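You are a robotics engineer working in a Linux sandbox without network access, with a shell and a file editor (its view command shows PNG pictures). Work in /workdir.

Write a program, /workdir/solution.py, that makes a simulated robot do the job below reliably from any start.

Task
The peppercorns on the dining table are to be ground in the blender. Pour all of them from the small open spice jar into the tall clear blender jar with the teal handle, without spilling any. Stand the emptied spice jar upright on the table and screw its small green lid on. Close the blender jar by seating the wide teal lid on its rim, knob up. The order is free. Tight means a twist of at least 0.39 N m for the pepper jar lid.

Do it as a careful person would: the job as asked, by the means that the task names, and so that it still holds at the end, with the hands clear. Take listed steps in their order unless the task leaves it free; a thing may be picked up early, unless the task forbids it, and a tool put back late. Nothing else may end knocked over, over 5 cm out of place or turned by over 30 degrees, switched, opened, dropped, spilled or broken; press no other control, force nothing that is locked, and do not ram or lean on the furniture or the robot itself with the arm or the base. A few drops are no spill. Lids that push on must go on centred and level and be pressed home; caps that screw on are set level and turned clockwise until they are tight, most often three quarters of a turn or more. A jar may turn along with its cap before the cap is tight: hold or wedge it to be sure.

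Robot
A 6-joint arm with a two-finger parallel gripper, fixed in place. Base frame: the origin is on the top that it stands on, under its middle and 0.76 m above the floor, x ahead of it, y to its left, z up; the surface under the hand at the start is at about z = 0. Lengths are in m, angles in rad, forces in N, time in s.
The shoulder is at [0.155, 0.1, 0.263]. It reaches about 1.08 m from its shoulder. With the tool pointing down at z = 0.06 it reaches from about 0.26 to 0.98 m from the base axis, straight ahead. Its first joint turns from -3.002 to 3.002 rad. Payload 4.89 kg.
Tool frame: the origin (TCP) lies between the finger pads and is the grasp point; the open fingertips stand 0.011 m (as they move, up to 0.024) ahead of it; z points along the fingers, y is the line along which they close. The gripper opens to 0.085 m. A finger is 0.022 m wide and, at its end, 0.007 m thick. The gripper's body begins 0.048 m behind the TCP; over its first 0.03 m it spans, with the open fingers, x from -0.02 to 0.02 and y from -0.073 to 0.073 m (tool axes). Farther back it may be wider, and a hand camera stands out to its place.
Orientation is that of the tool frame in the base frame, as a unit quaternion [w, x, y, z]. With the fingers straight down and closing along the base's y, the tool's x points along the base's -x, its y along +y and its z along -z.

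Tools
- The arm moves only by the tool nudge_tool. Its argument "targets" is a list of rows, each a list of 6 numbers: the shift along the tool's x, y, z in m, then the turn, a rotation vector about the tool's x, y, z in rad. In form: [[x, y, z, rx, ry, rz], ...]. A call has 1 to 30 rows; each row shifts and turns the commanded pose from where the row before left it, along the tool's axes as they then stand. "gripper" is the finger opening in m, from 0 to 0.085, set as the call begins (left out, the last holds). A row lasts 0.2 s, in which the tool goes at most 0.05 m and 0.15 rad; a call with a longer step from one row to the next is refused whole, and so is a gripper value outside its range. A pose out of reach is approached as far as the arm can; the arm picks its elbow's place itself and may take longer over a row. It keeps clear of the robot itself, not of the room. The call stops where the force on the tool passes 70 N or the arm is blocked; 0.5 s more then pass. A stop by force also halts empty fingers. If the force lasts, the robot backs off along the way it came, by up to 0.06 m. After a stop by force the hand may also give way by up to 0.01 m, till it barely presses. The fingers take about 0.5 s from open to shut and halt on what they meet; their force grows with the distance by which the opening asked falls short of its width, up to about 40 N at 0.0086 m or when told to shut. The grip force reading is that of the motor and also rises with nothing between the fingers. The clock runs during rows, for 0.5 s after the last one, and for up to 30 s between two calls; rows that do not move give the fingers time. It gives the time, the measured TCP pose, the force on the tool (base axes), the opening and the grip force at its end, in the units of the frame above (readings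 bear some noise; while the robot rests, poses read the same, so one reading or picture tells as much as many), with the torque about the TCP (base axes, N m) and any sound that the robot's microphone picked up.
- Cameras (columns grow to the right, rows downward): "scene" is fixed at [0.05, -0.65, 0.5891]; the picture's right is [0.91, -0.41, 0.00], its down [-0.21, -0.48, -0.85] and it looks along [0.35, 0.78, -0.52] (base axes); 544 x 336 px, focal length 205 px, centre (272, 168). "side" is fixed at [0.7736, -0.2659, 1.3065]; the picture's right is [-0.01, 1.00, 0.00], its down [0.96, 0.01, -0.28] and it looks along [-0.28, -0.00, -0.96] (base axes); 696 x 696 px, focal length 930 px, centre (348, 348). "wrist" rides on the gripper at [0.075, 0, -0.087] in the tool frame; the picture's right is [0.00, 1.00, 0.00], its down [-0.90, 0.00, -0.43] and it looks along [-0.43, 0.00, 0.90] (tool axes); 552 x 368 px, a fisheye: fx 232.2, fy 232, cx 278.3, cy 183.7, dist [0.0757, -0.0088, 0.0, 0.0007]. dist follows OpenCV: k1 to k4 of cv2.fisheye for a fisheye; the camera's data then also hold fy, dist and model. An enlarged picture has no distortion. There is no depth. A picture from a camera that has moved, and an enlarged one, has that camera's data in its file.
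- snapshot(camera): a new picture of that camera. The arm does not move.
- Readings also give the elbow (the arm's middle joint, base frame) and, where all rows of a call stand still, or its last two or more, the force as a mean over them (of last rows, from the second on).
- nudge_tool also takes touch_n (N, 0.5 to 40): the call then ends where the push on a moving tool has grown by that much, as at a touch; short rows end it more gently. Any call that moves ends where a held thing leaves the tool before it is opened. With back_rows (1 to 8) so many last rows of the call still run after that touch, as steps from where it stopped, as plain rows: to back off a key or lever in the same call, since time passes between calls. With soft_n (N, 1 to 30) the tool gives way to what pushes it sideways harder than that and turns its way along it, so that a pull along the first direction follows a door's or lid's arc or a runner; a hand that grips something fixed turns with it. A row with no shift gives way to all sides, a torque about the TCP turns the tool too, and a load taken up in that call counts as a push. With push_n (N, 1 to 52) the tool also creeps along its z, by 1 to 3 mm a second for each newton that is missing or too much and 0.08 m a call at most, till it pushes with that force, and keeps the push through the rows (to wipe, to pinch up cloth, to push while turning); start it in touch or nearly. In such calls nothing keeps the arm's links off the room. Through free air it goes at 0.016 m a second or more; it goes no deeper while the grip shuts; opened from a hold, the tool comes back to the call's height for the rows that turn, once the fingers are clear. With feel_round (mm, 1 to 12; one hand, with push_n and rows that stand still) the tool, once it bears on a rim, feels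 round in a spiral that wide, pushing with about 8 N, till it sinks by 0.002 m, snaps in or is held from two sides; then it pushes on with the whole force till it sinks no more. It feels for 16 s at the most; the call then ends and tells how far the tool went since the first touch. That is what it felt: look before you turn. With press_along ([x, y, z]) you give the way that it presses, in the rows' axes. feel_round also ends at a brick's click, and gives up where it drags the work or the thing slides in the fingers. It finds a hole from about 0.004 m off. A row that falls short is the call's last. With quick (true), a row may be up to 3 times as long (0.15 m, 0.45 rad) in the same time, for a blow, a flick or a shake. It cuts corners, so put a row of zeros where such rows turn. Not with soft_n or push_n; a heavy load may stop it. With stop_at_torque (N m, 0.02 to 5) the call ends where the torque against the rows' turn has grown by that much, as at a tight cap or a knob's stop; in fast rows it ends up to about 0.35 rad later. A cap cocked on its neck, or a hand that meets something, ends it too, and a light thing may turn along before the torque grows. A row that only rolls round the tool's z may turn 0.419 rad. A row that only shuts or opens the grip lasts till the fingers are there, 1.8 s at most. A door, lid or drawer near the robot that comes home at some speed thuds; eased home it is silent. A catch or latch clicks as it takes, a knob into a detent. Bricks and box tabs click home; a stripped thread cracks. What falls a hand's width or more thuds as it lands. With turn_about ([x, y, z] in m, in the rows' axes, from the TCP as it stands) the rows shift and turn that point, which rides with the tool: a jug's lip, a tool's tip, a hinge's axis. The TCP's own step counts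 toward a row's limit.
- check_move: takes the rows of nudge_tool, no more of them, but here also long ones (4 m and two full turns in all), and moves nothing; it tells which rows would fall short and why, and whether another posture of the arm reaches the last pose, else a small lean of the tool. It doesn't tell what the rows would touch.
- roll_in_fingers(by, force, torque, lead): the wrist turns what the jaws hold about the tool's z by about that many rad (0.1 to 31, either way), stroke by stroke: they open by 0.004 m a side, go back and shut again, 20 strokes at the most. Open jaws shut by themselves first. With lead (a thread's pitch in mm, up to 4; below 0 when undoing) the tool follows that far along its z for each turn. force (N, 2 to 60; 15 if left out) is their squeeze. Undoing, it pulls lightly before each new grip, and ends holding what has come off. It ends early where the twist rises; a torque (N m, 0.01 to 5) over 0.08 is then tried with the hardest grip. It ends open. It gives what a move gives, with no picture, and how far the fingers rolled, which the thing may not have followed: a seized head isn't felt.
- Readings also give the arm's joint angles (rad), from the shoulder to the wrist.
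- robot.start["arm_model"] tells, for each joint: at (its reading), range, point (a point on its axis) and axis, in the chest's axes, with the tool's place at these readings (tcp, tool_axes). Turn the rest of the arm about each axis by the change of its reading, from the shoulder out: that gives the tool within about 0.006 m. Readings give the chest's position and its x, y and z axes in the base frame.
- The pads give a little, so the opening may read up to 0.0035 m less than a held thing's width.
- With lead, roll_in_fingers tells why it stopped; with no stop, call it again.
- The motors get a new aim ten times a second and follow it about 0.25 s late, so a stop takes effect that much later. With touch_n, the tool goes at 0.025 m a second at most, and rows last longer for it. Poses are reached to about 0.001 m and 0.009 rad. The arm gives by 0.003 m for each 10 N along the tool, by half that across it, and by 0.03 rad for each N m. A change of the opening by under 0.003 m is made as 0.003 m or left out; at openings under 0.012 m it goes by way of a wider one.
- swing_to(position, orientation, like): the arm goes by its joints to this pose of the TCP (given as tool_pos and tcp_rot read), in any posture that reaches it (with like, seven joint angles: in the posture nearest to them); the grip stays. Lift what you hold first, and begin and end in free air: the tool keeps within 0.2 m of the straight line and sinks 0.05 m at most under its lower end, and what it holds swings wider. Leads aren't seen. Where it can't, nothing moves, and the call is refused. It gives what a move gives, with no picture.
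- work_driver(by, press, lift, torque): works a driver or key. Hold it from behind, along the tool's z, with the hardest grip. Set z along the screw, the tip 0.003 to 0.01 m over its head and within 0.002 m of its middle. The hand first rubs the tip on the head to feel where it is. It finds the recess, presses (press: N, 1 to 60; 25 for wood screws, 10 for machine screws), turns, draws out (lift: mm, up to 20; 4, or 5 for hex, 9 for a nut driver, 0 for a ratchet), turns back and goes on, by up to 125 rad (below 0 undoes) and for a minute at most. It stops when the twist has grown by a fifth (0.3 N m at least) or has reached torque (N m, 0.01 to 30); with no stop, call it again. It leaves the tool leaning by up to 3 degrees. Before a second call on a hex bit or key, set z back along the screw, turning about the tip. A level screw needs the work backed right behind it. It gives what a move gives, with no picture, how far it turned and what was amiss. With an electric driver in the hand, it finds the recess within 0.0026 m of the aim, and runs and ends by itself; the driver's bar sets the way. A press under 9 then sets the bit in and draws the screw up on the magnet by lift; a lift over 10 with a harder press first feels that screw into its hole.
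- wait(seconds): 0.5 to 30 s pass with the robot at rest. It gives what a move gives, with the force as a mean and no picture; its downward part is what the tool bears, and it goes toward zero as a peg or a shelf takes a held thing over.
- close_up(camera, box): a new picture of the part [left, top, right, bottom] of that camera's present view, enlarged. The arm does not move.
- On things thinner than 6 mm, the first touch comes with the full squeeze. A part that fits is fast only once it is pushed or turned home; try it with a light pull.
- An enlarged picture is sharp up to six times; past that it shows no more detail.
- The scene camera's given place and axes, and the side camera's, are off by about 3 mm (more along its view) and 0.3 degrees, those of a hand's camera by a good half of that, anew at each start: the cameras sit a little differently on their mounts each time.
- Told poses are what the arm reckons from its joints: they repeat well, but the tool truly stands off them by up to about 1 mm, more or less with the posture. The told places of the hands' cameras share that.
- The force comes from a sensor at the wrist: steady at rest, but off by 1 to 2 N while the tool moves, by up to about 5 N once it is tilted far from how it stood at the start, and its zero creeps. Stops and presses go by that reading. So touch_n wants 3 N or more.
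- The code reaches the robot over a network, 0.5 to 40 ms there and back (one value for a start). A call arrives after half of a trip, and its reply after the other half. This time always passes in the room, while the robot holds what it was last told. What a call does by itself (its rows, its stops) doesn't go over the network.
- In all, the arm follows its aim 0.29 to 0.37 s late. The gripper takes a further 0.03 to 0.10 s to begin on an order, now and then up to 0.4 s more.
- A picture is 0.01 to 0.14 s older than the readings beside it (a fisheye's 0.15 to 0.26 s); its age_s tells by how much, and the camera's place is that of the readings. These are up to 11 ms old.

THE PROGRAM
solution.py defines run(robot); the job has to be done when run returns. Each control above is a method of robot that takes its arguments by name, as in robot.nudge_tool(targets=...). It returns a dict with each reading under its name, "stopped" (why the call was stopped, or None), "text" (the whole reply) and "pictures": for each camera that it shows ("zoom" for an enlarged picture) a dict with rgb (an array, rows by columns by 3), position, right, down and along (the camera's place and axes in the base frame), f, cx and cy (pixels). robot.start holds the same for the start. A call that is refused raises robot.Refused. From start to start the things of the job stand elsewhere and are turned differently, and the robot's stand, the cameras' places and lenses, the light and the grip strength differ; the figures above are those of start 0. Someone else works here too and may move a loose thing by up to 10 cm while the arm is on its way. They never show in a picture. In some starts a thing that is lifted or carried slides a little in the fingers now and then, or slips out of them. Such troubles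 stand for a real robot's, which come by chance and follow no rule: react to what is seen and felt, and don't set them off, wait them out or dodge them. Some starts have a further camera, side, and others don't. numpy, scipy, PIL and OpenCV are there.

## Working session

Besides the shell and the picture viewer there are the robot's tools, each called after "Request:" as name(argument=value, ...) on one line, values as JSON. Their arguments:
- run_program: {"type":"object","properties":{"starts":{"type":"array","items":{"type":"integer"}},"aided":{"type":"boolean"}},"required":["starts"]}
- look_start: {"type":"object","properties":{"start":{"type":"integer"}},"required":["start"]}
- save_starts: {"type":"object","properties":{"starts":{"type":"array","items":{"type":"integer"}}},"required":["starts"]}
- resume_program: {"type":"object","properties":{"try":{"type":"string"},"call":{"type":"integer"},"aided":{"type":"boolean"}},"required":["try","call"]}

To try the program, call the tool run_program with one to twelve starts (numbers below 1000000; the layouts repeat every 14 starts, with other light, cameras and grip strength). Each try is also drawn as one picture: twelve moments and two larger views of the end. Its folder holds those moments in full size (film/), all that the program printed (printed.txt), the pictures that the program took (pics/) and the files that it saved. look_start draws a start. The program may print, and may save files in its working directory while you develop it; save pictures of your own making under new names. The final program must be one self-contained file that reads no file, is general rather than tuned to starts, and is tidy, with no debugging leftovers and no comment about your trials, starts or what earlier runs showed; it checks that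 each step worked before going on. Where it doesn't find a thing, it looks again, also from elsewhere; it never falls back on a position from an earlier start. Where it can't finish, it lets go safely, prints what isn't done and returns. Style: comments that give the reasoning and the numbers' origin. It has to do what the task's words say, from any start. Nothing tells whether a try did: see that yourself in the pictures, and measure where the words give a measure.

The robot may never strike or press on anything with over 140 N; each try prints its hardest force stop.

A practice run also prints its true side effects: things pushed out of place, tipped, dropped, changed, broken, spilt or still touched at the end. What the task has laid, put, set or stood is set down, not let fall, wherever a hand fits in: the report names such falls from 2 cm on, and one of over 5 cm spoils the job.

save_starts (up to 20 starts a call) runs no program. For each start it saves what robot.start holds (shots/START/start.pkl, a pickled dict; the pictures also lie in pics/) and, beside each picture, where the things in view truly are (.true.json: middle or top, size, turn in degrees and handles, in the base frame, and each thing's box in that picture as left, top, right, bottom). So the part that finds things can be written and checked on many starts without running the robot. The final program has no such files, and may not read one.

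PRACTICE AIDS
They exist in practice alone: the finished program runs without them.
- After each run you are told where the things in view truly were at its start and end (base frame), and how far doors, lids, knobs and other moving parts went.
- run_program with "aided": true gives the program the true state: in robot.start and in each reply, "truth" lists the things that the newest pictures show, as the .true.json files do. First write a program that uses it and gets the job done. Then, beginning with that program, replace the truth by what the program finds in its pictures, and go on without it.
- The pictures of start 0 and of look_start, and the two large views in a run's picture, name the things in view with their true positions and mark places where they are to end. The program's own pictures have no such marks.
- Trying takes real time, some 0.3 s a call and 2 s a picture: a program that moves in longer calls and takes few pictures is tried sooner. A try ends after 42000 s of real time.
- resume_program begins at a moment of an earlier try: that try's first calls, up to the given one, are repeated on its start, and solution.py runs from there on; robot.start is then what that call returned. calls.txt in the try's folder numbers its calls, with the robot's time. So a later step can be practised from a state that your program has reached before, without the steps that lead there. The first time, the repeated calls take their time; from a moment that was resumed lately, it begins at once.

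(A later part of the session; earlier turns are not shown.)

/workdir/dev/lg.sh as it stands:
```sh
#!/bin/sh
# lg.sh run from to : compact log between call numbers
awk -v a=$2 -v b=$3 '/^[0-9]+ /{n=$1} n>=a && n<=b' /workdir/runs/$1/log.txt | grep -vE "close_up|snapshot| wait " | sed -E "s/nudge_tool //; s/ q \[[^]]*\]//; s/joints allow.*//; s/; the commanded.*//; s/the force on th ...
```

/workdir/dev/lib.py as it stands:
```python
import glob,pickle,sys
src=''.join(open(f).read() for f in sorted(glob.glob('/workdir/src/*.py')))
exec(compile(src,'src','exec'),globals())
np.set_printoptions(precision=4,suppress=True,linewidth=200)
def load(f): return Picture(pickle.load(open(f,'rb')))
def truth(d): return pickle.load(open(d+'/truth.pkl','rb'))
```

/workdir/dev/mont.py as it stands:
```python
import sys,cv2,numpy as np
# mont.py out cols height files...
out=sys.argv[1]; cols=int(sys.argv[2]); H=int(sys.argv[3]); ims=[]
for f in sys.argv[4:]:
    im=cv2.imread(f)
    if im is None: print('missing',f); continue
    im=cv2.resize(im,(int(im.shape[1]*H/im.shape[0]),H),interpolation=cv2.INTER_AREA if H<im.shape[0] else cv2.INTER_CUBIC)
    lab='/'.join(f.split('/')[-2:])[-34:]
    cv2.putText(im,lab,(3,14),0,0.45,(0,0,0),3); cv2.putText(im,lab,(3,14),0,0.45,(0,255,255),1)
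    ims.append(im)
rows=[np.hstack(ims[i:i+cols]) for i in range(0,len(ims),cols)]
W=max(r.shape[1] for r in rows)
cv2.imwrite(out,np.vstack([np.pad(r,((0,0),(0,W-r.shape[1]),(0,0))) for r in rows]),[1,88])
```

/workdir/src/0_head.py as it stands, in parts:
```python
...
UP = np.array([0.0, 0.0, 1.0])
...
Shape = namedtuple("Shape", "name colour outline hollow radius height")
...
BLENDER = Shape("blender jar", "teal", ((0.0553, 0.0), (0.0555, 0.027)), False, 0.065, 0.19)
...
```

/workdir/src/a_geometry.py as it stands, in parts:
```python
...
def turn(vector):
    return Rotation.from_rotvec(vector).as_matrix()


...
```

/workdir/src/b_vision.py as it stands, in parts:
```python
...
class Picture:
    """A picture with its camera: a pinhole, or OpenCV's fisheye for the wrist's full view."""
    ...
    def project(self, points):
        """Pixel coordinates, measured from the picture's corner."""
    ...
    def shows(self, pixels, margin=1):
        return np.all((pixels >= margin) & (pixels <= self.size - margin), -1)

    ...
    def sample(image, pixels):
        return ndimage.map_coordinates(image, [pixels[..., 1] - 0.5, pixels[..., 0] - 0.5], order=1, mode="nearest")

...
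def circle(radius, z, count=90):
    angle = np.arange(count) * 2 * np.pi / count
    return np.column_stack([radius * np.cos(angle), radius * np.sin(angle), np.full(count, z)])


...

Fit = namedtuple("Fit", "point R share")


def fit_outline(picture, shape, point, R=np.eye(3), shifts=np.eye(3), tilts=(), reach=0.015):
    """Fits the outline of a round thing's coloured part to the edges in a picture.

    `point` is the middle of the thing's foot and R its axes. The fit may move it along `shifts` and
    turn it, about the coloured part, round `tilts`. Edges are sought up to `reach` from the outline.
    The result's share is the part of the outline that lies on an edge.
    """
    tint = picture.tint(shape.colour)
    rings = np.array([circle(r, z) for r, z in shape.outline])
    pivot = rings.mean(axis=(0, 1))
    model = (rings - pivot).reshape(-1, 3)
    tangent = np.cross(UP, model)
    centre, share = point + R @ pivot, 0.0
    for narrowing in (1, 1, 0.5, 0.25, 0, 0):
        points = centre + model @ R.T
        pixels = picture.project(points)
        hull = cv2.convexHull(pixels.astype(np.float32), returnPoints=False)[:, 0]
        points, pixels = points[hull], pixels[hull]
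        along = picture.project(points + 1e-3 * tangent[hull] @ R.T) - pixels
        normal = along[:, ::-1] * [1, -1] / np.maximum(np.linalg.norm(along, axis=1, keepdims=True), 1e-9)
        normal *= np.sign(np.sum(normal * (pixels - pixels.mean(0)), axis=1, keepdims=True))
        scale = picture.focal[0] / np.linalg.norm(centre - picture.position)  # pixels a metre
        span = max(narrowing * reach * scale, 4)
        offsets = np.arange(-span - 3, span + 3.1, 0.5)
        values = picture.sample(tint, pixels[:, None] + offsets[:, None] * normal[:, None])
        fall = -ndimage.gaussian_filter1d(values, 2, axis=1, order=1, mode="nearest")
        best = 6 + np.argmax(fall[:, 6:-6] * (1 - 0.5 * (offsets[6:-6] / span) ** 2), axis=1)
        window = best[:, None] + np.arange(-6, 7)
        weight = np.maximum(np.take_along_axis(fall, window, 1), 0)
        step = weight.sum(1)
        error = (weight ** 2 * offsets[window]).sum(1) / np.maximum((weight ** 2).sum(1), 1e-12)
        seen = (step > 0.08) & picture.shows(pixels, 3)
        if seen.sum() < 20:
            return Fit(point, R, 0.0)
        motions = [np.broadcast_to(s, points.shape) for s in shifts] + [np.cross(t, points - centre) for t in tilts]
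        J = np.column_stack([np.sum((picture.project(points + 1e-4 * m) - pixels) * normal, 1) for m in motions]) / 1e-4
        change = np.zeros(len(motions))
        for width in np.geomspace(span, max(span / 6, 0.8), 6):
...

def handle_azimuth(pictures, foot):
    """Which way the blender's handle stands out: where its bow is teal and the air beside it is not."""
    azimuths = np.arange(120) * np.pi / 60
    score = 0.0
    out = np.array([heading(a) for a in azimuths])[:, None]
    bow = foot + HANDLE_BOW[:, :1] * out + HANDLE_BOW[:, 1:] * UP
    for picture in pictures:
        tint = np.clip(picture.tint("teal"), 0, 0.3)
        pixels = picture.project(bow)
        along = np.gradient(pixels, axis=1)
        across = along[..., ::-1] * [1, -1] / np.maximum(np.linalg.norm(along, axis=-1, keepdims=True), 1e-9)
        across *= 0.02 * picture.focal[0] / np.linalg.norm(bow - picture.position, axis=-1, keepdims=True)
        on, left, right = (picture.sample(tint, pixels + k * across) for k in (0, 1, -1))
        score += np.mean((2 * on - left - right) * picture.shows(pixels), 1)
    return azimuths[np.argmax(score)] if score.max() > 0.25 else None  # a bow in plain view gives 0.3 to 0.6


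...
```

View /workdir/tmp/m.jpg

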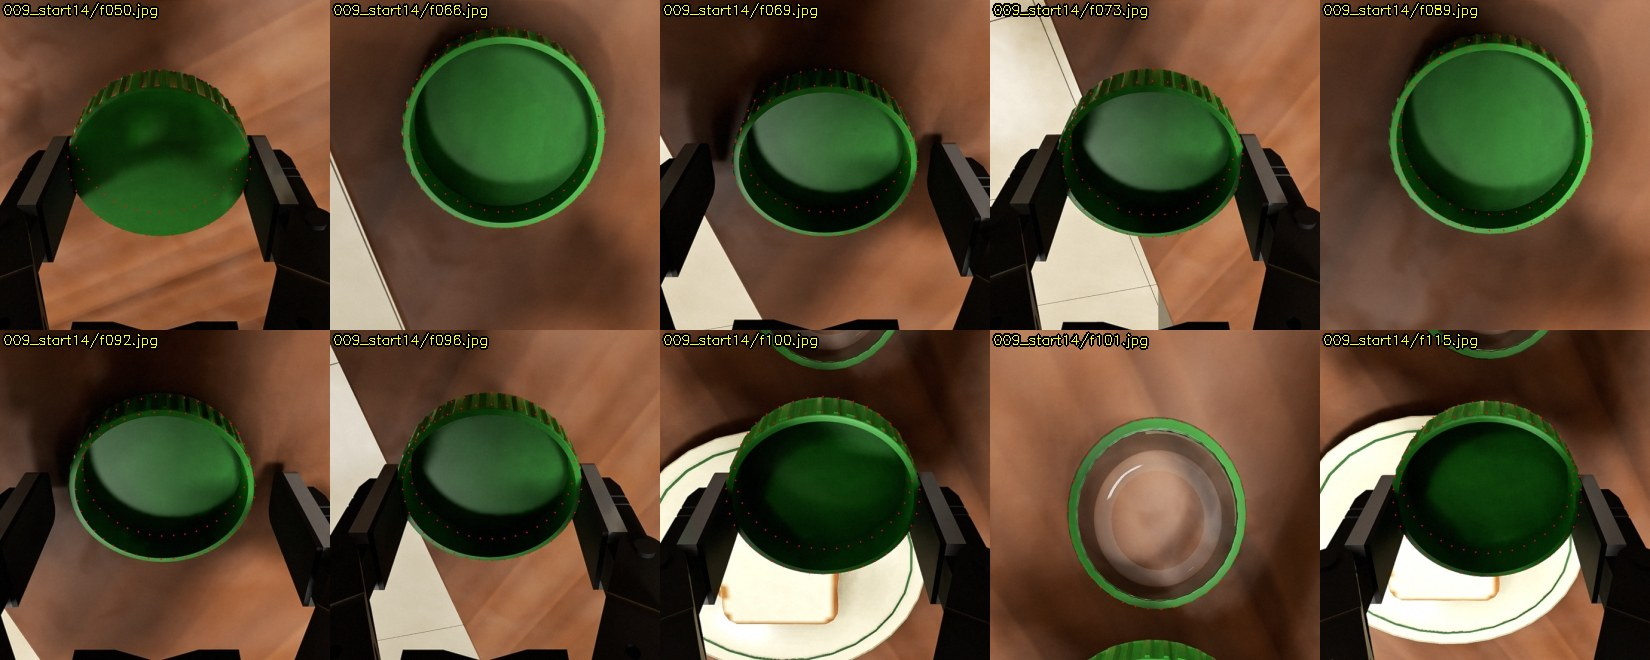

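```bash
cd /workdir; dev/lg.sh 009_start15 96 150 | cut -c1-170; echo; dev/lg.sh 009_start18 84 160 | grep -E "NOTE|FIT|left|gripper" | cut -c1-150
```

```text
 FIT blender jar guess [ 0.3903 -0.0473 0. ] -> [ 0.3845 -0.0455 0.0023] tilt 0.0 share 0.45
 FIT blender jar guess [ 0.3903 -0.0473 0. ] -> [ 0.3904 -0.0477 -0.0015] tilt 0.0 share 0.54
 FIT blender jar guess [ 0.3903 -0.0473 0. ] -> [ 0.3727 -0.0502 -0.0223] tilt 0.0 share 0.61
100 t=128.4 {'n': 1} p [0.272, -0.2242, 0.2708] F [-1.0, 0.6, -1.6] T [-0.09, -0.13, -0.01] w 0.0347 
NOTE chose put on the teal lid ((2.6179), -1) gap 0.035 feasible 31 of 48
 FIT blender jar guess [ 0.3727 -0.0502 0. ] -> [ 0.3855 -0.0458 0.0012] tilt 0.0 share 0.57
 FIT teal lid guess [ 0.2726 -0.2232 0.2247] -> [ 0.2728 -0.2239 0.219 ] tilt 0.1 share 0.80
 FIT blender jar guess [ 0.3855 -0.0458 0. ] -> [ 0.3855 -0.046 0.0014] tilt 0.0 share 0.55
105 t=131.9 {'n': 8} p [0.3856, -0.0461, 0.2781] F [-0.9, 0.0, -1.4] T [-0.01, -0.14, 0.01] w 0.0339 
106 t=132.9 {'n': 2} p [0.3853, -0.0476, 0.2497] F [-1.1, 0.4, -1.4] T [-0.07, -0.16, 0.01] w 0.0339 
107 t=134.4 {'touch_n': 4, 'n': 11} p [0.3857, -0.0478, 0.2432] F [-1.1, 0.4, -0.5] T [-0.05, -0.21, 0.02] w 0.0339 stopped in row 5: TOUCH
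NOTE lid True [ 0.7174 -1.3008 -0.0356] [-1.1 0.4 -0.5] [-0.05 -0.21 0.02]
108 t=135.6 {'n': 3} p [0.3847, -0.0474, 0.2835] F [-0.9, 0.3, -1.2] T [-0.05, -0.14, -0.01] w 0.0339 
109 t=137.9 {'n': 7} p [0.3341, 0.1474, 0.276] F [0.0, 0.0, -0.6] T [-0.01, -0.03, -0.01] w 0.0 stopped in row 7: the held thing left the tool
NOTE TROUBLE the arm stopped: stopped in row 7: the held thing left the tool
110 t=139.7 {'gripper': 0.085, 'n': 3} p [0.3341, 0.1473, 0.2759] F [-0.4, 0.0, -1.1] T [-0.01, -0.07, -0.01] w 0.0851 
111 t=140.9 {'n': 3} p [0.3339, 0.147, 0.3267] F [-0.7, 0.2, -0.4] T [-0.04, -0.11, -0.02] w 0.0851 
112 t=143.7 {'n': 10} p [0.3795, -0.2199, 0.4801] F [-0.7, 0.4, -0.7] T [-0.08, -0.09, -0.01] w 0.0851 
 FIT teal lid guess [0.323 0.187 0. ] -> [ 0.3318 0.1925 -0.0066] tilt 0.0 share 0.90
 FIT closed spice jar guess [ 0.4056 -0.4328 0. ] -> [ 0.4105 -0.434 0.0028] tilt 0.0 share 1.00
 FIT blender jar guess [ 0.3855 -0.0458 0. ] -> [ 0.3883 -0.0433 -0.0121] tilt 0.0 share 0.41
 FIT blender jar guess [ 0.3855 -0.0458 0. ] -> [ 0.3904 -0.0477 -0.0015] tilt 0.0 share 0.70
121 t=146.8 {'gripper': 0.06, 'n': 3} p [0.3796, -0.2195, 0.48] F [-0.5, 0.4, -0.4] T [-0.09, -0.06, 0.0] w 0.0605 
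122 t=150.2 {'n': 13} p [0.3311, 0.1936, 0.1293] F [-0.8, -0.1, 0.1] T [0.0, -0.14, -0.01] w 0.0605 
NOTE chose take the teal lid ((3.4033), (1.5707)) gap 0.049 feasible 56 of 72
 FIT teal lid guess [0.3318 0.1925 0. ] -> [0.3239 0.1886 0.002 ] tilt 0.0 share 1.00
125 t=153.2 {'n': 6} p [0.3251, 0.1888, 0.0479] F [-0.9, 0.7, -0.6] T [-0.11, -0.14, 0.0] w 0.0605 
 FIT teal lid guess [0.3239 0.1886 0. ] -> [0.3239 0.1879 0.0022] tilt 0.0 share 0.84
128 t=155.7 {'gripper': 0.0, 'n': 3} p [0.3249, 0.1887, 0.0482] F [-1.6, 0.5, -0.5] T [-0.11, -0.23, -0.01] w 0.0352 
129 t=157.5 {'n': 6} p [0.3243, 0.1887, 0.1611] F [-1.1, 0.6, -2.0] T [-0.09, -0.15, -0.02] w 0.0352 
 FIT teal lid guess [0.3244 0.1887 0.1131] -> [0.3229 0.1891 0.114 ] tilt 0.4 share 0.86
132 t=160.6 {'n': 5} p [0.3914, 0.151, 0.2719] F [-1.2, 0.1, -1.3] T [-0.03, -0.16, -0.01] w 0.0352 
NOTE chose put on the teal lid ((3.1415), 1) gap 0.035 feasible 34 of 48
 FIT blender jar guess [ 0.3904 -0.0477 0. ] -> [ 0.3837 -0.0473 -0.0006] tilt 0.0 share 0.70
 FIT teal lid guess [0.3899 0.1521 0.2249] -> [0.3903 0.152 0.2248] tilt 0.3 share 0.82
 FIT blender jar guess [ 0.3837 -0.0473 0. ] -> [ 0.3837 -0.0474 -0.0007] tilt 0.0 share 0.70
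137 t=164.1 {'n': 7} p [0.384, -0.049, 0.2705] F [-0.4, 1.2, -0.9] T [-0.19, -0.04, -0.01] w 0.0347 
138 t=165.1 {'n': 2} p [0.3848, -0.0476, 0.2421] F [-0.3, 0.5, -0.7] T [-0.09, -0.05, 0.0] w 0.0347 
139 t=166.5 {'touch_n': 4, 'n': 11} p [0.3853, -0.0481, 0.2363] F [-0.8, 0.3, -0.7] T [-0.06, -0.15, 0.0] w 0.0347 stopped in row 5: TOUCH
NOTE lid True [ 0.8821 -0.1032 0.2169] [-0.8 0.3 -0.7] [-0.06 -0.15 0. ]
140 t=167.7 {'n': 3} p [0.3852, -0.0478, 0.2754] F [-1.0, 0.4, -1.7] T [-0.07, -0.14, -0.03] w 0.0347 
141 t=170.1 {'n': 7} p [0.2832, -0.2213, 0.2723] F [-0.5, 0.7, -1.3] T [-0.1, -0.07, -0.02] w 0.0344 
NOTE chose put on the teal lid ((2.6179), -1) gap 0.035 feasible 32 of 48
 FIT blender jar guess [ 0.3837 -0.0473 0. ] -> [ 0.3847 -0.0456 0.002 ] tilt 0.0 share 0.48
 FIT blender jar guess [ 0.3837 -0.0473 0. ] -> [ 0.3903 -0.0472 -0.0022] tilt 0.0 share 0.60
 FIT teal lid guess [ 0.2828 -0.22 0.2254] -> [ 0.2825 -0.2199 0.2165] tilt 0.5 share 0.79
 FIT blender jar guess [ 0.3903 -0.0472 0. ] -> [ 0.3846 -0.0457 0.0024] tilt 0.0 share 0.46
147 t=172.8 {'n': 1} p [0.2913, -0.2215, 0.2808] F [-1.2, 0.4, -1.3] T [-0.07, -0.17, -0.01] w 0.0344 
NOTE chose put on the teal lid ((2.6179), -1) gap 0.035 feasible 34 of 48
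 FIT blender jar guess [ 0.3903 -0.0472 0. ] -> [ 0.3854 -0.0454 0.0006] tilt 0.0 share 0.49
 FIT blender jar guess [ 0.3903 -0.0472 0. ] -> [ 0.3904 -0.0477 -0.0016] tilt 0.0 share 0.54

 FIT teal lid guess [ 0.2212 -0.2294 0. ] -> [ 0.2212 -0.2294 0. ] tilt 0.0 share 0.00
 FIT teal lid guess [ 0.2212 -0.2294 0. ] -> [ 0.2212 -0.2294 0. ] tilt 0.0 share 0.00
 FIT teal lid guess [ 0.2212 -0.2294 0. ] -> [ 0.2212 -0.2294 0. ] tilt 0.0 share 0.00
 FIT teal lid guess [ 0.218 -0.173 0. ] -> [ 0.2185 -0.1727 0.0001] tilt 0.0 share 1.00
 FIT closed spice jar guess [ 0.427 -0.3702 0. ] -> [ 0.433 -0.3733 -0.0008] tilt 0.0 share 1.00
 FIT blender jar guess [0.448 0.0134 0. ] -> [0.4408 0.0107 0.0006] tilt 0.0 share 0.57
96 t=126.2 {'gripper': 0.06, 'n': 3} p [0.3815, -0.2196, 0.4796] F [0.3, -0.1, 0.0] T [0.04, 0.05, -0.02] w 0.06 
NOTE chose take the teal lid ((2.3561), (1.2566)) gap 0.028 feasible 13 of 72
 FIT teal lid guess [ 0.2185 -0.1727 0. ] -> [ 0.2175 -0.1733 -0.0007] tilt 0.0 share 0.97
 FIT teal lid guess [ 0.2175 -0.1733 0. ] -> [ 0.2173 -0.1736 -0.0003] tilt 0.0 share 0.88
103 t=134.7 {'gripper': 0.0, 'n': 3} p [0.2201, -0.1764, 0.0475] F [0.9, -0.7, 0.4] T [0.08, 0.1, 0.0] w 0.0352 
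 FIT teal lid guess [ 0.268 -0.1731 0.112 ] -> [ 0.2684 -0.1723 0.1111] tilt 0.2 share 0.80
NOTE chose put on the teal lid ((2.6179), -1) gap 0.035 feasible 37 of 48
 FIT blender jar guess [0.4408 0.0107 0. ] -> [ 0.4414 0.0122 -0.0007] tilt 0.0 share 0.32
 FIT blender jar guess [0.4408 0.0107 0. ] -> [ 0.45 0.0165 -0.0097] tilt 0.0 share 0.58
 FIT teal lid guess [ 0.3406 -0.162 0.2247] -> [ 0.3408 -0.162 0.2249] tilt 0.3 share 0.77
 FIT blender jar guess [0.45 0.0165 0. ] -> [ 0.4413 0.0121 -0.0006] tilt 0.0 share 0.32
NOTE chose put on the teal lid ((2.6179), -1) gap 0.035 feasible 37 of 48
 FIT blender jar guess [0.45 0.0165 0. ] -> [ 0.4411 0.0119 -0.0014] tilt 0.0 share 0.35
 FIT blender jar guess [0.45 0.0165 0. ] -> [ 0.4507 0.0174 -0.0107] tilt 0.0 share 0.64
 FIT teal lid guess [ 0.3497 -0.1566 0.2256] -> [ 0.3497 -0.1568 0.2252] tilt 0.3 share 0.76
 FIT blender jar guess [0.4507 0.0174 0. ] -> [ 0.4413 0.0124 -0.0021] tilt 0.0 share 0.35
NOTE chose put on the teal lid ((2.6179), -1) gap 0.035 feasible 37 of 48
 FIT blender jar guess [0.4507 0.0174 0. ] -> [ 0.4418 0.0124 -0.0018] tilt 0.0 share 0.32
 FIT blender jar guess [0.4507 0.0174 0. ] -> [ 0.4501 0.0166 -0.0098] tilt 0.0 share 0.62
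 FIT teal lid guess [ 0.3503 -0.1561 0.2249] -> [ 0.3508 -0.1561 0.2252] tilt 0.3 share 0.78
 FIT blender jar guess [0.4501 0.0166 0. ] -> [ 0.4419 0.0126 -0.0022] tilt 0.0 share 0.36
NOTE chose put on the teal lid ((2.6179), -1) gap 0.035 feasible 37 of 48
 FIT blender jar guess [0.4501 0.0166 0. ] -> [ 0.4418 0.0125 -0.0018] tilt 0.0 share 0.33
 FIT blender jar guess [0.4501 0.0166 0. ] -> [ 0.4505 0.0172 -0.0104] tilt 0.0 share 0.66
 FIT teal lid guess [ 0.3509 -0.156 0.225 ] -> [ 0.3508 -0.1561 0.2252] tilt 0.2 share 0.78
 FIT blender jar guess [0.4505 0.0172 0. ] -> [ 0.4418 0.0125 -0.0015] tilt 0.0 share 0.33
NOTE TROUBLE the teal lid does not go into the rim
NOTE chose set down the teal lid (array([ 0.269, -0.179, 0. ]), (2.3561)) gap 0.020 feasible 48 of 96
 FIT teal lid guess [ 0.2698 -0.1788 0.0497] -> [ 0.2695 -0.179 0.0498] tilt 0.6 share 0.81
137 t=158.8 {'gripper': 0.06, 'n': 3} p [0.2712, -0.1822, 0.0505] F [0.8, -0.2, 0.2] T [0.06, 0.08, 0.01] w 0.0607 
139 t=162.0 {'gripper': 0.085, 'n': 3} p [0.289, -0.1996, 0.127] F [1.5, -0.2, 0.2] T [0.05, 0.2, 0.02] w 0.0851 
 FIT teal lid guess [ 0.269 -0.179 0. ] -> [ 0.2702 -0.1778 -0.0001] tilt 0.0 share 1.00
 FIT closed spice jar guess [ 0.433 -0.3733 0. ] -> [ 0.4331 -0.3734 -0.0007] tilt 0.0 share 1.00
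 FIT blender jar guess [0.4505 0.0172 0. ] -> [0.4408 0.0104 0.0006] tilt 0.0 share 0.57
149 t=168.7 {'gripper': 0.06, 'n': 3} p [0.3802, -0.2198, 0.48] F [0.5, -0.5, -0.3] T [0.09, 0.07, -0.01] w 0.0605 
NOTE chose take the teal lid ((2.0943), (1.2566)) gap 0.047 feasible 24 of 72
 FIT teal lid guess [ 0.2702 -0.1778 0. ] -> [ 0.2689 -0.1788 -0.0007] tilt 0.0 share 0.97
 FIT teal lid guess [ 0.2689 -0.1788 0. ] -> [ 0.2686 -0.1789 -0.0005] tilt 0.0 share 0.89
156 t=177.2 {'gripper': 0.0, 'n': 3} p [0.2709, -0.1821, 0.0473] F [1.0, 0.0, 0.8] T [-0.04, 0.09, 0.02] w 0.0352 
157 t=178.6 {'n': 6} p [0.2707, -0.182, 0.116] F [0.7, 0.0, 1.0] T [-0.01, 0.06, 0.01] w 0.0 stopped in row 4: the held thing left the tool
NOTE TROUBLE the arm stopped: stopped in row 4: the held thing left the tool
158 t=180.4 {'gripper': 0.085, 'n': 3} p [0.2707, -0.182, 0.1161] F [0.9, -0.1, 0.6] T [0.02, 0.1, 0.02] w 0.0849 
```

```bash
cd /workdir; cat > dev/slides.py <<'E'
import re,sys,numpy as np
for d in sys.argv[1:]:
    out=[];t='0'
    for l in open(d+'/log.txt'):
        m=re.match(r'\d+ t=([\d.]+)',l)
        if m: t=m.group(1)
        if 'left the tool' in l and m: out.append(f'OUT@{t}')
        m=re.search(r'FIT (.*) guess \[(.*)\] -> \[(.*)\] tilt ([\d.]+) share ([\d.]+)',l)
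        if m:
            g,f=(np.array(m.group(i).split(),float) for i in (2,3))
            if g[2]>0.01 and float(m.group(4))>0 or g[2]>0.01 and float(m.group(5))<0.45: out.append('%s@%d:%+.1f/%s'%(m.group(1)[0],float(t),(f-g)[2]*1000,m.group(4))+('(%s)'%m.group(5) if float(m.group(5))<0.6 else ''))
    print(d.split('/')[-1],' '.join(out[:26]))
E
python dev/slides.py runs/009*; for s in 17 24 26; do echo == $s; grep -E "FIT (teal|blender)|NOTE (lid|TROUBLE|chose.*teal)" runs/009_start$s/log.txt | sed -E 's/np.float64//g; s/([0-9]\.[0-9]{4})[0-9]+/\1/g; s/ +/ /g' | sed -n '5,13p' | cut -c1-140; done
```

```text
009_start14 s@13:-2.5/1.1 s@18:-0.1/0.1 s@41:+0.2/0.4 g@62:-2.7/1.2 OUT@64.2 g@84:-4.5/4.9 OUT@85.8 g@106:-5.1/4.9 g@111:+2.5/4.0 g@125:+0.4/3.4 g@139:+0.1/0.2 g@153:-0.2/0.3 g@169:+0.2/6.0 g@195:-4.2/4.2 g@200:+2.9/3.0 g@213:-0.6/0.6 g@227:+0.4/1.3 g@241:+1.2/0.5 g@257:-0.3/3.3 g@283:-4.5/4.5 g@288:+2.4/3.5 g@301:+0.0/0.7 g@316:+0.7/1.1 g@329:+0.2/0.6 g@348:+0.0/0.4(0.00) g@351:+0.0/0.3(0.00)
009_start15 s@13:+1.0/0.6 s@18:+0.5/0.7 s@42:-0.1/0.3 g@66:+0.9/2.0 g@69:+0.2/0.1 t@119:+1.7/0.3 t@129:-5.7/0.1 OUT@137.9 t@158:+0.9/0.4 t@161:-0.1/0.3 t@171:-8.9/0.5 t@190:+0.2/0.7 t@217:+0.5/0.4 t@220:+0.2/0.3
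009_start17 s@14:-1.8/0.7 s@18:-0.2/0.9 s@42:-0.3/0.6 g@67:-2.0/2.3 g@76:+0.2/1.2 t@126:-2.7/0.2 t@129:+0.1/0.1 t@132:+0.1/0.2 t@134:-0.2/0.2 t@136:-0.2/0.4 t@185:-3.2/0.2 t@188:+0.0/0.3 t@191:-0.1/0.4 t@193:+0.0/0.1 t@195:-0.1/0.1 t@201:+0.8/0.2 t@226:-3.0/0.3 t@229:+0.0/0.1 t@232:+0.1/0.3 t@234:+0.0/0.3 t@237:-0.1/0.2 t@242:+0.4/0.5 t@268:-2.9/0.2 t@271:-0.1/0.2 t@274:+0.1/0.1 t@276:+0.0/0.4
009_start18 s@15:-1.2/0.4 s@20:-1.2/2.0 s@44:+4.0/4.1 g@66:-1.0/2.6 g@70:+0.6/0.7 t@138:-0.9/0.2 t@141:+0.2/0.3 t@144:-0.4/0.3 t@146:+0.3/0.3 t@149:+0.2/0.2 t@154:+0.1/0.6 OUT@178.6 t@198:-0.2/0.1 t@201:+0.0/0.5 t@204:+0.0/0.2 t@206:-0.1/0.2 t@209:+0.2/0.4 t@214:+0.2/0.6 t@240:-1.1/0.3 t@243:+0.2/0.6 t@245:+0.1/0.2 t@248:-0.1/0.1 t@250:-0.1/0.1
009_start24 s@14:-2.6/0.4 s@20:+0.0/0.2 s@44:+0.2/0.2 g@65:+0.0/0.8 g@70:-0.7/0.6 t@128:+0.0/65.8(0.00) t@135:+0.0/66.0(0.00) t@138:+0.0/66.9(0.00) t@142:+0.0/69.8(0.00) t@146:-11.2/68.9(0.17)
009_start26 s@13:-0.5/0.9 s@28:-0.9/2.0 s@51:-0.5/0.3 g@73:-2.8/0.9 g@78:-0.4/0.5
== 17
NOTE chose take the teal lid ((1.5707), (1.5707)) gap 0.040 feasible 52 of 72
 FIT teal lid guess [ 0.1994 -0.3089 0. ] -> [ 0.2021 -0.3104 -0.0022] tilt 0.0 share 0.99
 FIT teal lid guess [ 0.2021 -0.3104 0. ] -> [ 0.2019 -0.3103 -0.002 ] tilt 0.0 share 0.84
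 FIT teal lid guess [ 0.202 -0.3097 0.112 ] -> [ 0.2007 -0.3098 0.1093] tilt 0.2 share 0.87
NOTE chose put on the teal lid ((2.0943), -1) gap 0.035 feasible 32 of 48
 FIT blender jar guess [ 0.3975 -0.1007 0. ] -> [ 0.4069 -0.1029 -0.0112] tilt 0.0 share 0.46
 FIT blender jar guess [ 0.3975 -0.1007 0. ] -> [ 0.3999 -0.0978 -0.006 ] tilt 0.0 share 0.61
 FIT teal lid guess [ 0.2239 -0.2006 0.2252] -> [ 0.224 -0.2003 0.2253] tilt 0.1 share 0.77
 FIT blender jar guess [ 0.3999 -0.0978 0. ] -> [ 0.4186 -0.1025 -0.0259] tilt 0.0 share 0.41
== 24
NOTE chose take the teal lid ((3.1415), (0.9599)) gap 0.020 feasible 5 of 72
 FIT teal lid guess [ 0.1453 -0.298 0. ] -> [ 0.1479 -0.2975 -0.0025] tilt 0.0 share 0.89
 FIT teal lid guess [ 0.1479 -0.2975 0. ] -> [ 0.148 -0.2972 -0.002 ] tilt 0.0 share 0.68
 FIT teal lid guess [ 0.1488 -0.2981 0.1123] -> [ 0.1488 -0.2981 0.1123] tilt 65.8 share 0.00
NOTE TROUBLE the teal lid does not sit in the fingers as it was taken
NOTE chose set down the teal lid (array([ 0.482, -0.509, 0. ]), (3.6651)) gap 0.020 feasible 90 of 96
 FIT teal lid guess [ 0.4807 -0.51 0.0485] -> [ 0.4807 -0.51 0.0485] tilt 66.0 share 0.00
NOTE TROUBLE the teal lid does not sit in the fingers as it was taken
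NOTE chose set down the teal lid (array([ 0.482, -0.509, 0. ]), (3.6651)) gap 0.020 feasible 90 of 96
== 26
 FIT blender jar guess [ 0.2376 -0.0831 0. ] -> [ 0.2377 -0.0836 -0.005 ] tilt 0.0 share 0.49
 FIT blender jar guess [ 0.245 -0.089 0. ] -> [ 0.2365 -0.0812 -0.0108] tilt 0.0 share 0.27
 FIT blender jar guess [ 0.245 -0.089 0. ] -> [ 0.2578 -0.1281 0.0489] tilt 0.0 share 0.29
 FIT blender jar guess [ 0.245 -0.089 0. ] -> [ 0.2377 -0.0832 -0.0063] tilt 0.0 share 0.50
 FIT blender jar guess [ 0.713 -0.398 0. ] -> [ 0.7154 -0.4046 -0.0039] tilt 0.0 share 0.23
 FIT blender jar guess [ 0.713 -0.398 0. ] -> [ 0.7844 -0.3977 -0.1711] tilt 0.0 share 0.18
 FIT blender jar guess [0.038 0.178 0. ] -> [0.038 0.178 0. ] tilt 0.0 share 0.00
 FIT blender jar guess [0.038 0.178 0. ] -> [0.038 0.178 0. ] tilt 0.0 share 0.00
 FIT blender jar guess [0.038 0.178 0. ] -> [0.0618 0.0095 0.2857] tilt 0.0 share 0.41
```

```bash
cd /workdir; f(){ awk -v pat="$2" '/^[0-9]+ /{n=$1} $0~pat{printf "runs/'$1'/f%03d.jpg ", n}' runs/$1/log.txt | cut -d' ' -f$3; }; python dev/mont.py tmp/m.jpg 6 300 $(f 009_start17 "FIT blender" 4,5,6) $(f 009_start18 "FIT blender" 5,6) $(f 009_start15 "FIT blender" 5) $(f 009_start24 "FIT teal" 3,4) $(f 009_start26 "FIT blender" 1,2,3) $(f 009_start18 "FIT teal lid guess . 0.2212" 1); grep -n "FIT teal\|NOTE.*teal" runs/009_start26/log.txt | sed -E 's/np.float64//g; s/([0-9]\.[0-9]{4})[0-9]+/\1/g; s/ +/ /g'| head -8;  grep -E "FIT teal|NOTE.*teal" runs/009_start18/log.txt | sed -E 's/np.float64//g; s/([0-9]\.[0-9]{4})[0-9]+/\1/g; s/ +/ /g'| head -6
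```

```text
5: FIT teal lid guess [ 0.173 -0.257 0. ] -> [ 0.1755 -0.2625 -0.0031] tilt 0.0 share 0.99
178:NOTE chose take the teal lid ((3.1415), (0.9599)) gap 0.024 feasible 4 of 48
181: FIT teal lid guess [ 0.1755 -0.2625 0. ] -> [ 0.1717 -0.2576 -0.002 ] tilt 0.0 share 0.91
185: FIT teal lid guess [ 0.1717 -0.2576 0. ] -> [ 0.1671 -0.256 -0.0109] tilt 0.0 share 0.27
187:NOTE TROUBLE the teal lid is no longer between the fingers
196: FIT teal lid guess [ 0.1717 -0.2576 0. ] -> [ 0.1731 -0.2556 -0.0041] tilt 0.0 share 0.91
203:NOTE chose take the teal lid ((3.1415), (0.9599)) gap 0.023 feasible 4 of 48
206: FIT teal lid guess [ 0.1731 -0.2556 0. ] -> [ 0.1718 -0.2576 -0.002 ] tilt 0.0 share 0.88
 FIT teal lid guess [ 0.221 -0.23 0. ] -> [ 0.227 -0.2273 -0.0049] tilt 0.0 share 0.97
NOTE chose take the teal lid ((2.0943), (1.5707)) gap 0.029 feasible 47 of 72
 FIT teal lid guess [ 0.227 -0.2273 0. ] -> [ 0.2212 -0.2294 -0.0002] tilt 0.0 share 1.00
 FIT teal lid guess [ 0.2212 -0.2294 0. ] -> [ 0.2212 -0.2294 0. ] tilt 0.0 share 0.00
NOTE TROUBLE the teal lid is no longer between the fingers
 FIT teal lid guess [ 0.2212 -0.2294 0. ] -> [ 0.2212 -0.2294 0. ] tilt 0.0 share 0.00
```

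View /workdir/tmp/m.jpg

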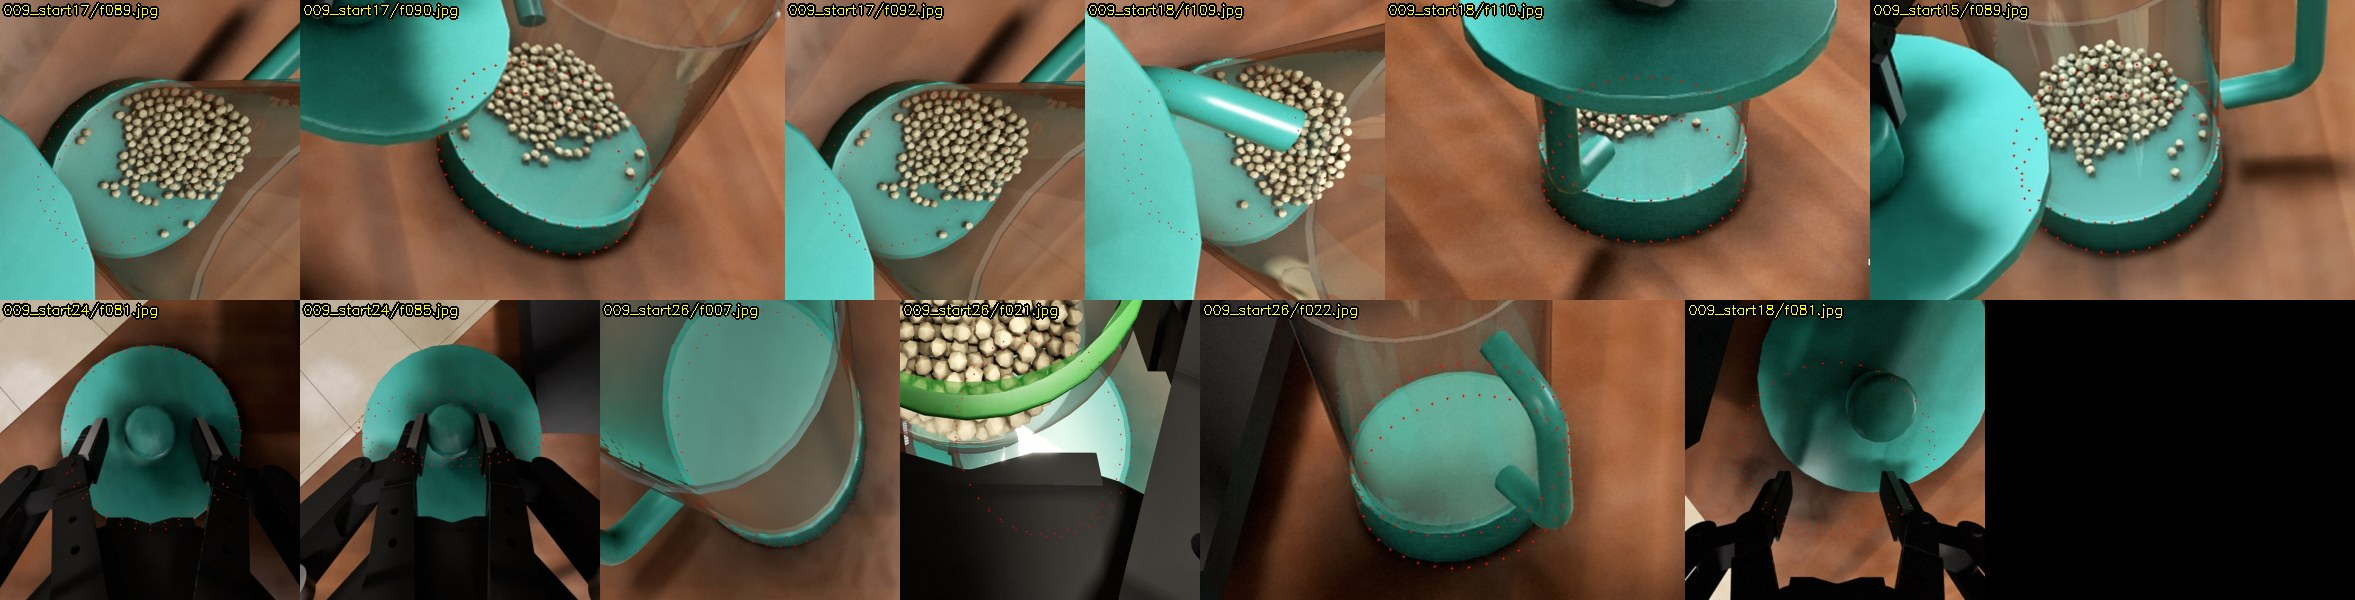

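```bash
cd /workdir; python - <<'E'
s=open('src/b_vision.py').read()
old=s[s.index('Fit = namedtuple'):s.index('def handle_azimuth')]
new='''Fit = namedtuple("Fit", "point R share")


def edges_near(picture, tint, pixels, normals, span):
    """How far outside each pixel, within `span`, the colour ends; and whether it does."""
    offsets = np.arange(-span - 3, span + 3.1, 0.5)
    values = picture.sample(tint, pixels[:, None] + offsets[:, None] * normals[:, None])
    fall = -ndimage.gaussian_filter1d(values, 2, axis=1, order=1, mode="nearest")
    steepest = 6 + np.argmax(fall[:, 6:-6] * (1 - 0.7 * (offsets[6:-6] / span) ** 2), axis=1)
    window = steepest[:, None] + np.arange(-6, 7)
    weight = np.maximum(np.take_along_axis(fall, window, 1), 0)
    distance = (weight ** 2 * offsets[window]).sum(1) / np.maximum((weight ** 2).sum(1), 1e-12)
    return distance, (weight.sum(1) > 0.08) & picture.shows(pixels, 3)


def fit_outline(picture, shape, point, R=np.eye(3), shifts=np.eye(3), tilts=()):
    """Fits the outline of a round thing's coloured part to the edges in a picture.

    `point` is the middle of the thing's foot, known to about 15 mm, and R its axes. The fit may move it
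    along `shifts` and turn it round `tilts`. Its share is the part of the outline that lies on an edge.
    Fingers and handles add false edges, so it is tried from several sides, each with a short reach.
    """
    tint = picture.tint(shape.colour)
    rings = np.vstack([circle(r, z) for r, z in shape.outline])
    pivot = rings.mean(0)
    model, shifts = rings - pivot, np.array(shifts)
    scale = picture.focal[0] / np.linalg.norm(point + R @ pivot - picture.position)  # pixels a metre
    likely_step = np.array([0.003] * len(shifts) + [0.03] * len(tilts))

    def refined(centre, R):
        for reach in (0.007, 0.005, 0.003, 0, 0):
            points = centre + model @ R.T
            hull = cv2.convexHull(picture.project(points).astype(np.float32), returnPoints=False)[:, 0]
            points = points[hull]
            pixels = picture.project(points)
            along = picture.project(points + 1e-3 * np.cross(UP, model[hull]) @ R.T) - pixels
            normals = along[:, ::-1] * [1, -1] / np.maximum(np.linalg.norm(along, axis=1, keepdims=True), 1e-9)
            normals *= np.sign(np.sum(normals * (pixels - pixels.mean(0)), axis=1, keepdims=True))
            span = max(reach * scale, 4)
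            error, seen = edges_near(picture, tint, pixels, normals, span)
            motions = [*shifts, *(np.cross(axis, points - centre) for axis in tilts)]
            J = np.column_stack([np.sum((picture.project(points + 1e-4 * m) - pixels) * normals, 1) / 1e-4 for m in motions])
            change = np.zeros(len(motions))
            for width in np.geomspace(span, span / 5, 5):  # least squares that heeds outliers less and less
                weighted = J.T * seen / (1 + ((error - J @ change) / width) ** 2) ** 2
                change = np.linalg.solve(weighted @ J + np.diag((width / likely_step) ** 2), weighted @ error)
            centre = centre + change[:len(shifts)] @ shifts
            if len(tilts):
                R = turn(change[len(shifts):] @ np.array(tilts)) @ R
        share = np.mean(seen & (np.abs(error - J @ change) < max(1.2, 0.0007 * scale)))
        return Fit(centre - R @ pivot, R, float(share))

    starts = np.vstack([np.zeros(3), circle(0.009, 0, 8) @ picture.axes @ shifts.T @ shifts])
    return max((refined(point + R @ pivot + start, R) for start in starts), key=lambda fit: fit.share)


'''
open('src/b_vision.py','w').write(s.replace(old,new))
E
cat > dev/refit.py <<'E'
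from lib import *
import json,re,os,time
names={'spice jar':'pepper jar','green lid':'pepper jar lid','blender jar':'blender jar rim','teal lid':'blender lid'}
want=sys.argv[1]
for d in sys.argv[2:]:
    s=int(d.split('start')[1])%14
    tr={}
    for f in glob.glob(f'/workdir/shots/{s}/pics/*.true.json')+glob.glob(f'/workdir/shots/{s}/*.true.json'):
        j=json.load(open(f)); j=j if isinstance(j,list) else j.get('things',j)
        for t in j: tr[t['name']]=t
    out=[]
    for f in sorted(glob.glob(d+'/f*.pkl'))[:int(os.environ.get('N',60))]:
        pic,sh,pt,a,k=pickle.load(open(f,'rb')); sh=Shape(*sh)
        if sh.name!=want: continue
        P=Picture(pic); fit=fit_outline(P,sh,pt,*a,**k)
        ref=pt
        if abs(pt[2])<1e-6 and sh==BLENDER: ref=np.array(tr['blender jar rim']['top'])*[1,1,0]
        cam='w' if np.linalg.norm(P.position-[0.05,-0.65,0.59])>0.25 else 's'
        if P.position[2]>1: cam='S'
        out.append('%s%s %.2f(%d,%d,%d)%s'%(f[-7:-4],cam,fit.share,*np.round((fit.point-ref)*1000),' t%.1f'%np.degrees(np.arccos(min(1,fit.R[2,2]))) if k else ''))
    print(d[-7:],' | '.join(out[:14]))
E
cd dev; time python refit.py "blender jar" ../runs/009*; python refit.py "teal lid" ../runs/009_start2[46] ../runs/009_start15
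```

```text
start14 007s 0.90(2,2,-7) | 021w 0.36(2,-1,-3) | 022s 0.91(1,0,-6) | 062w 0.60(1,-4,-3) | 085w 0.58(1,-3,-2) | 175w 0.59(1,-4,-1) | 176s 0.72(2,2,-8)
start15 007s 0.90(1,3,3) | 021w 0.36(1,3,1) | 022w 0.92(7,0,-2) | 088w 0.46(2,1,2) | 089w 0.54(7,-1,-2) | 090S 0.84(-5,-2,-2) | 093w 0.49(2,1,1) | 094w 0.67(7,0,-2) | 097w 0.47(2,2,2) | 098w 0.54(7,-1,-1) | 099S 0.83(-5,-2,-2) | 102w 0.57(3,1,1) | 104w 0.57(2,1,1) | 119w 0.47(2,3,0)
start17 007w 0.80(2,-2,-1) | 021w 0.36(0,-2,-2) | 022s 0.88(-2,0,-2) | 089w 0.48(2,-2,-5) | 090s 0.62(0,3,-6) | 092w 0.49(3,-2,-6) | 095w 0.48(3,-2,-5) | 096s 0.63(0,3,-6) | 098w 0.47(2,-2,-5) | 101w 0.46(2,-2,-5) | 102s 0.62(0,3,-5) | 104w 0.52(3,-2,-6) | 107w 0.46(2,-2,-6) | 108s 0.63(0,3,-5)
start18 007w 0.74(2,4,2) | 021w 0.30(-1,4,-1) | 022s 0.89(9,4,-6) | 095w 0.59(3,2,0) | 109w 0.34(4,4,-1) | 110s 0.59(9,3,-5) | 112w 0.32(3,3,-1) | 115w 0.35(3,3,-1) | 116s 0.66(12,8,-10) | 118w 0.36(3,3,-1) | 121w 0.32(4,3,-2) | 122s 0.62(12,7,-9) | 124w 0.36(4,4,-2) | 127w 0.35(4,3,-2)
start24 007s 0.93(0,0,0) | 021w 0.39(1,1,-3) | 022s 0.92(0,-1,0)
start26 007w 0.64(-1,2,-3) | 021w 0.30(-2,1,-1) | 022w 0.71(3,-4,-4) | 023S 0.50(-1,1,-3) | 027w 0.30(-2,1,0) | 028w 0.70(3,-5,-3) | 029S 0.50(-1,2,-6) | 030w 0.23(476,-319,-4) | 031S 0.22(470,-313,0) | 032w 0.09(-194,263,-7) | 033w 0.07(-201,265,0) | 034S 0.13(-201,250,-4) | 035w 0.05(87,-23,5) | 036S 0.16(97,-16,2)
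start24 004s 0.91(-1,-2,-1) | 078w 0.89(3,0,-2) | 081w 0.69(0,0,-2) | 085w 0.60(0,1,-3) t2.6 | 089w 0.61(-1,0,-3) t1.1 | 093w 0.60(0,0,-3) t0.7 | 097w 0.61(0,1,-3) t1.1 | 101w 0.61(-1,0,-3) t0.0
start26 004w 0.99(2,-5,-3) | 118w 0.91(-4,5,-2) | 121w 0.61(0,0,-2) | 130w 0.91(1,2,-4) | 136w 0.88(-1,-2,-2) | 139w 0.64(0,0,-2) | 148w 0.90(2,2,-4) | 154w 0.90(-2,-2,-2) | 157w 0.63(0,0,-2) | 166w 0.90(2,2,-4)
start15 004s 0.98(-1,1,1) | 078w 0.99(0,-2,2) | 081w 0.87(-1,0,2) | 085w 0.74(1,0,2) t0.3 | 103w 0.80(0,-1,-6) t0.1 | 117w 0.90(9,5,-7) | 124w 1.00(-8,-4,2) | 127w 0.84(0,-1,2) | 131w 0.86(-1,0,1) t0.4 | 135w 0.82(0,0,0) t0.3 | 145w 0.82(0,0,-9) t0.5 | 168w 0.87(0,0,0) t0.7 | 180w 0.91(8,5,-7)
real	0m4.485s
user	0m4.250s
sys	0m0.302s
```

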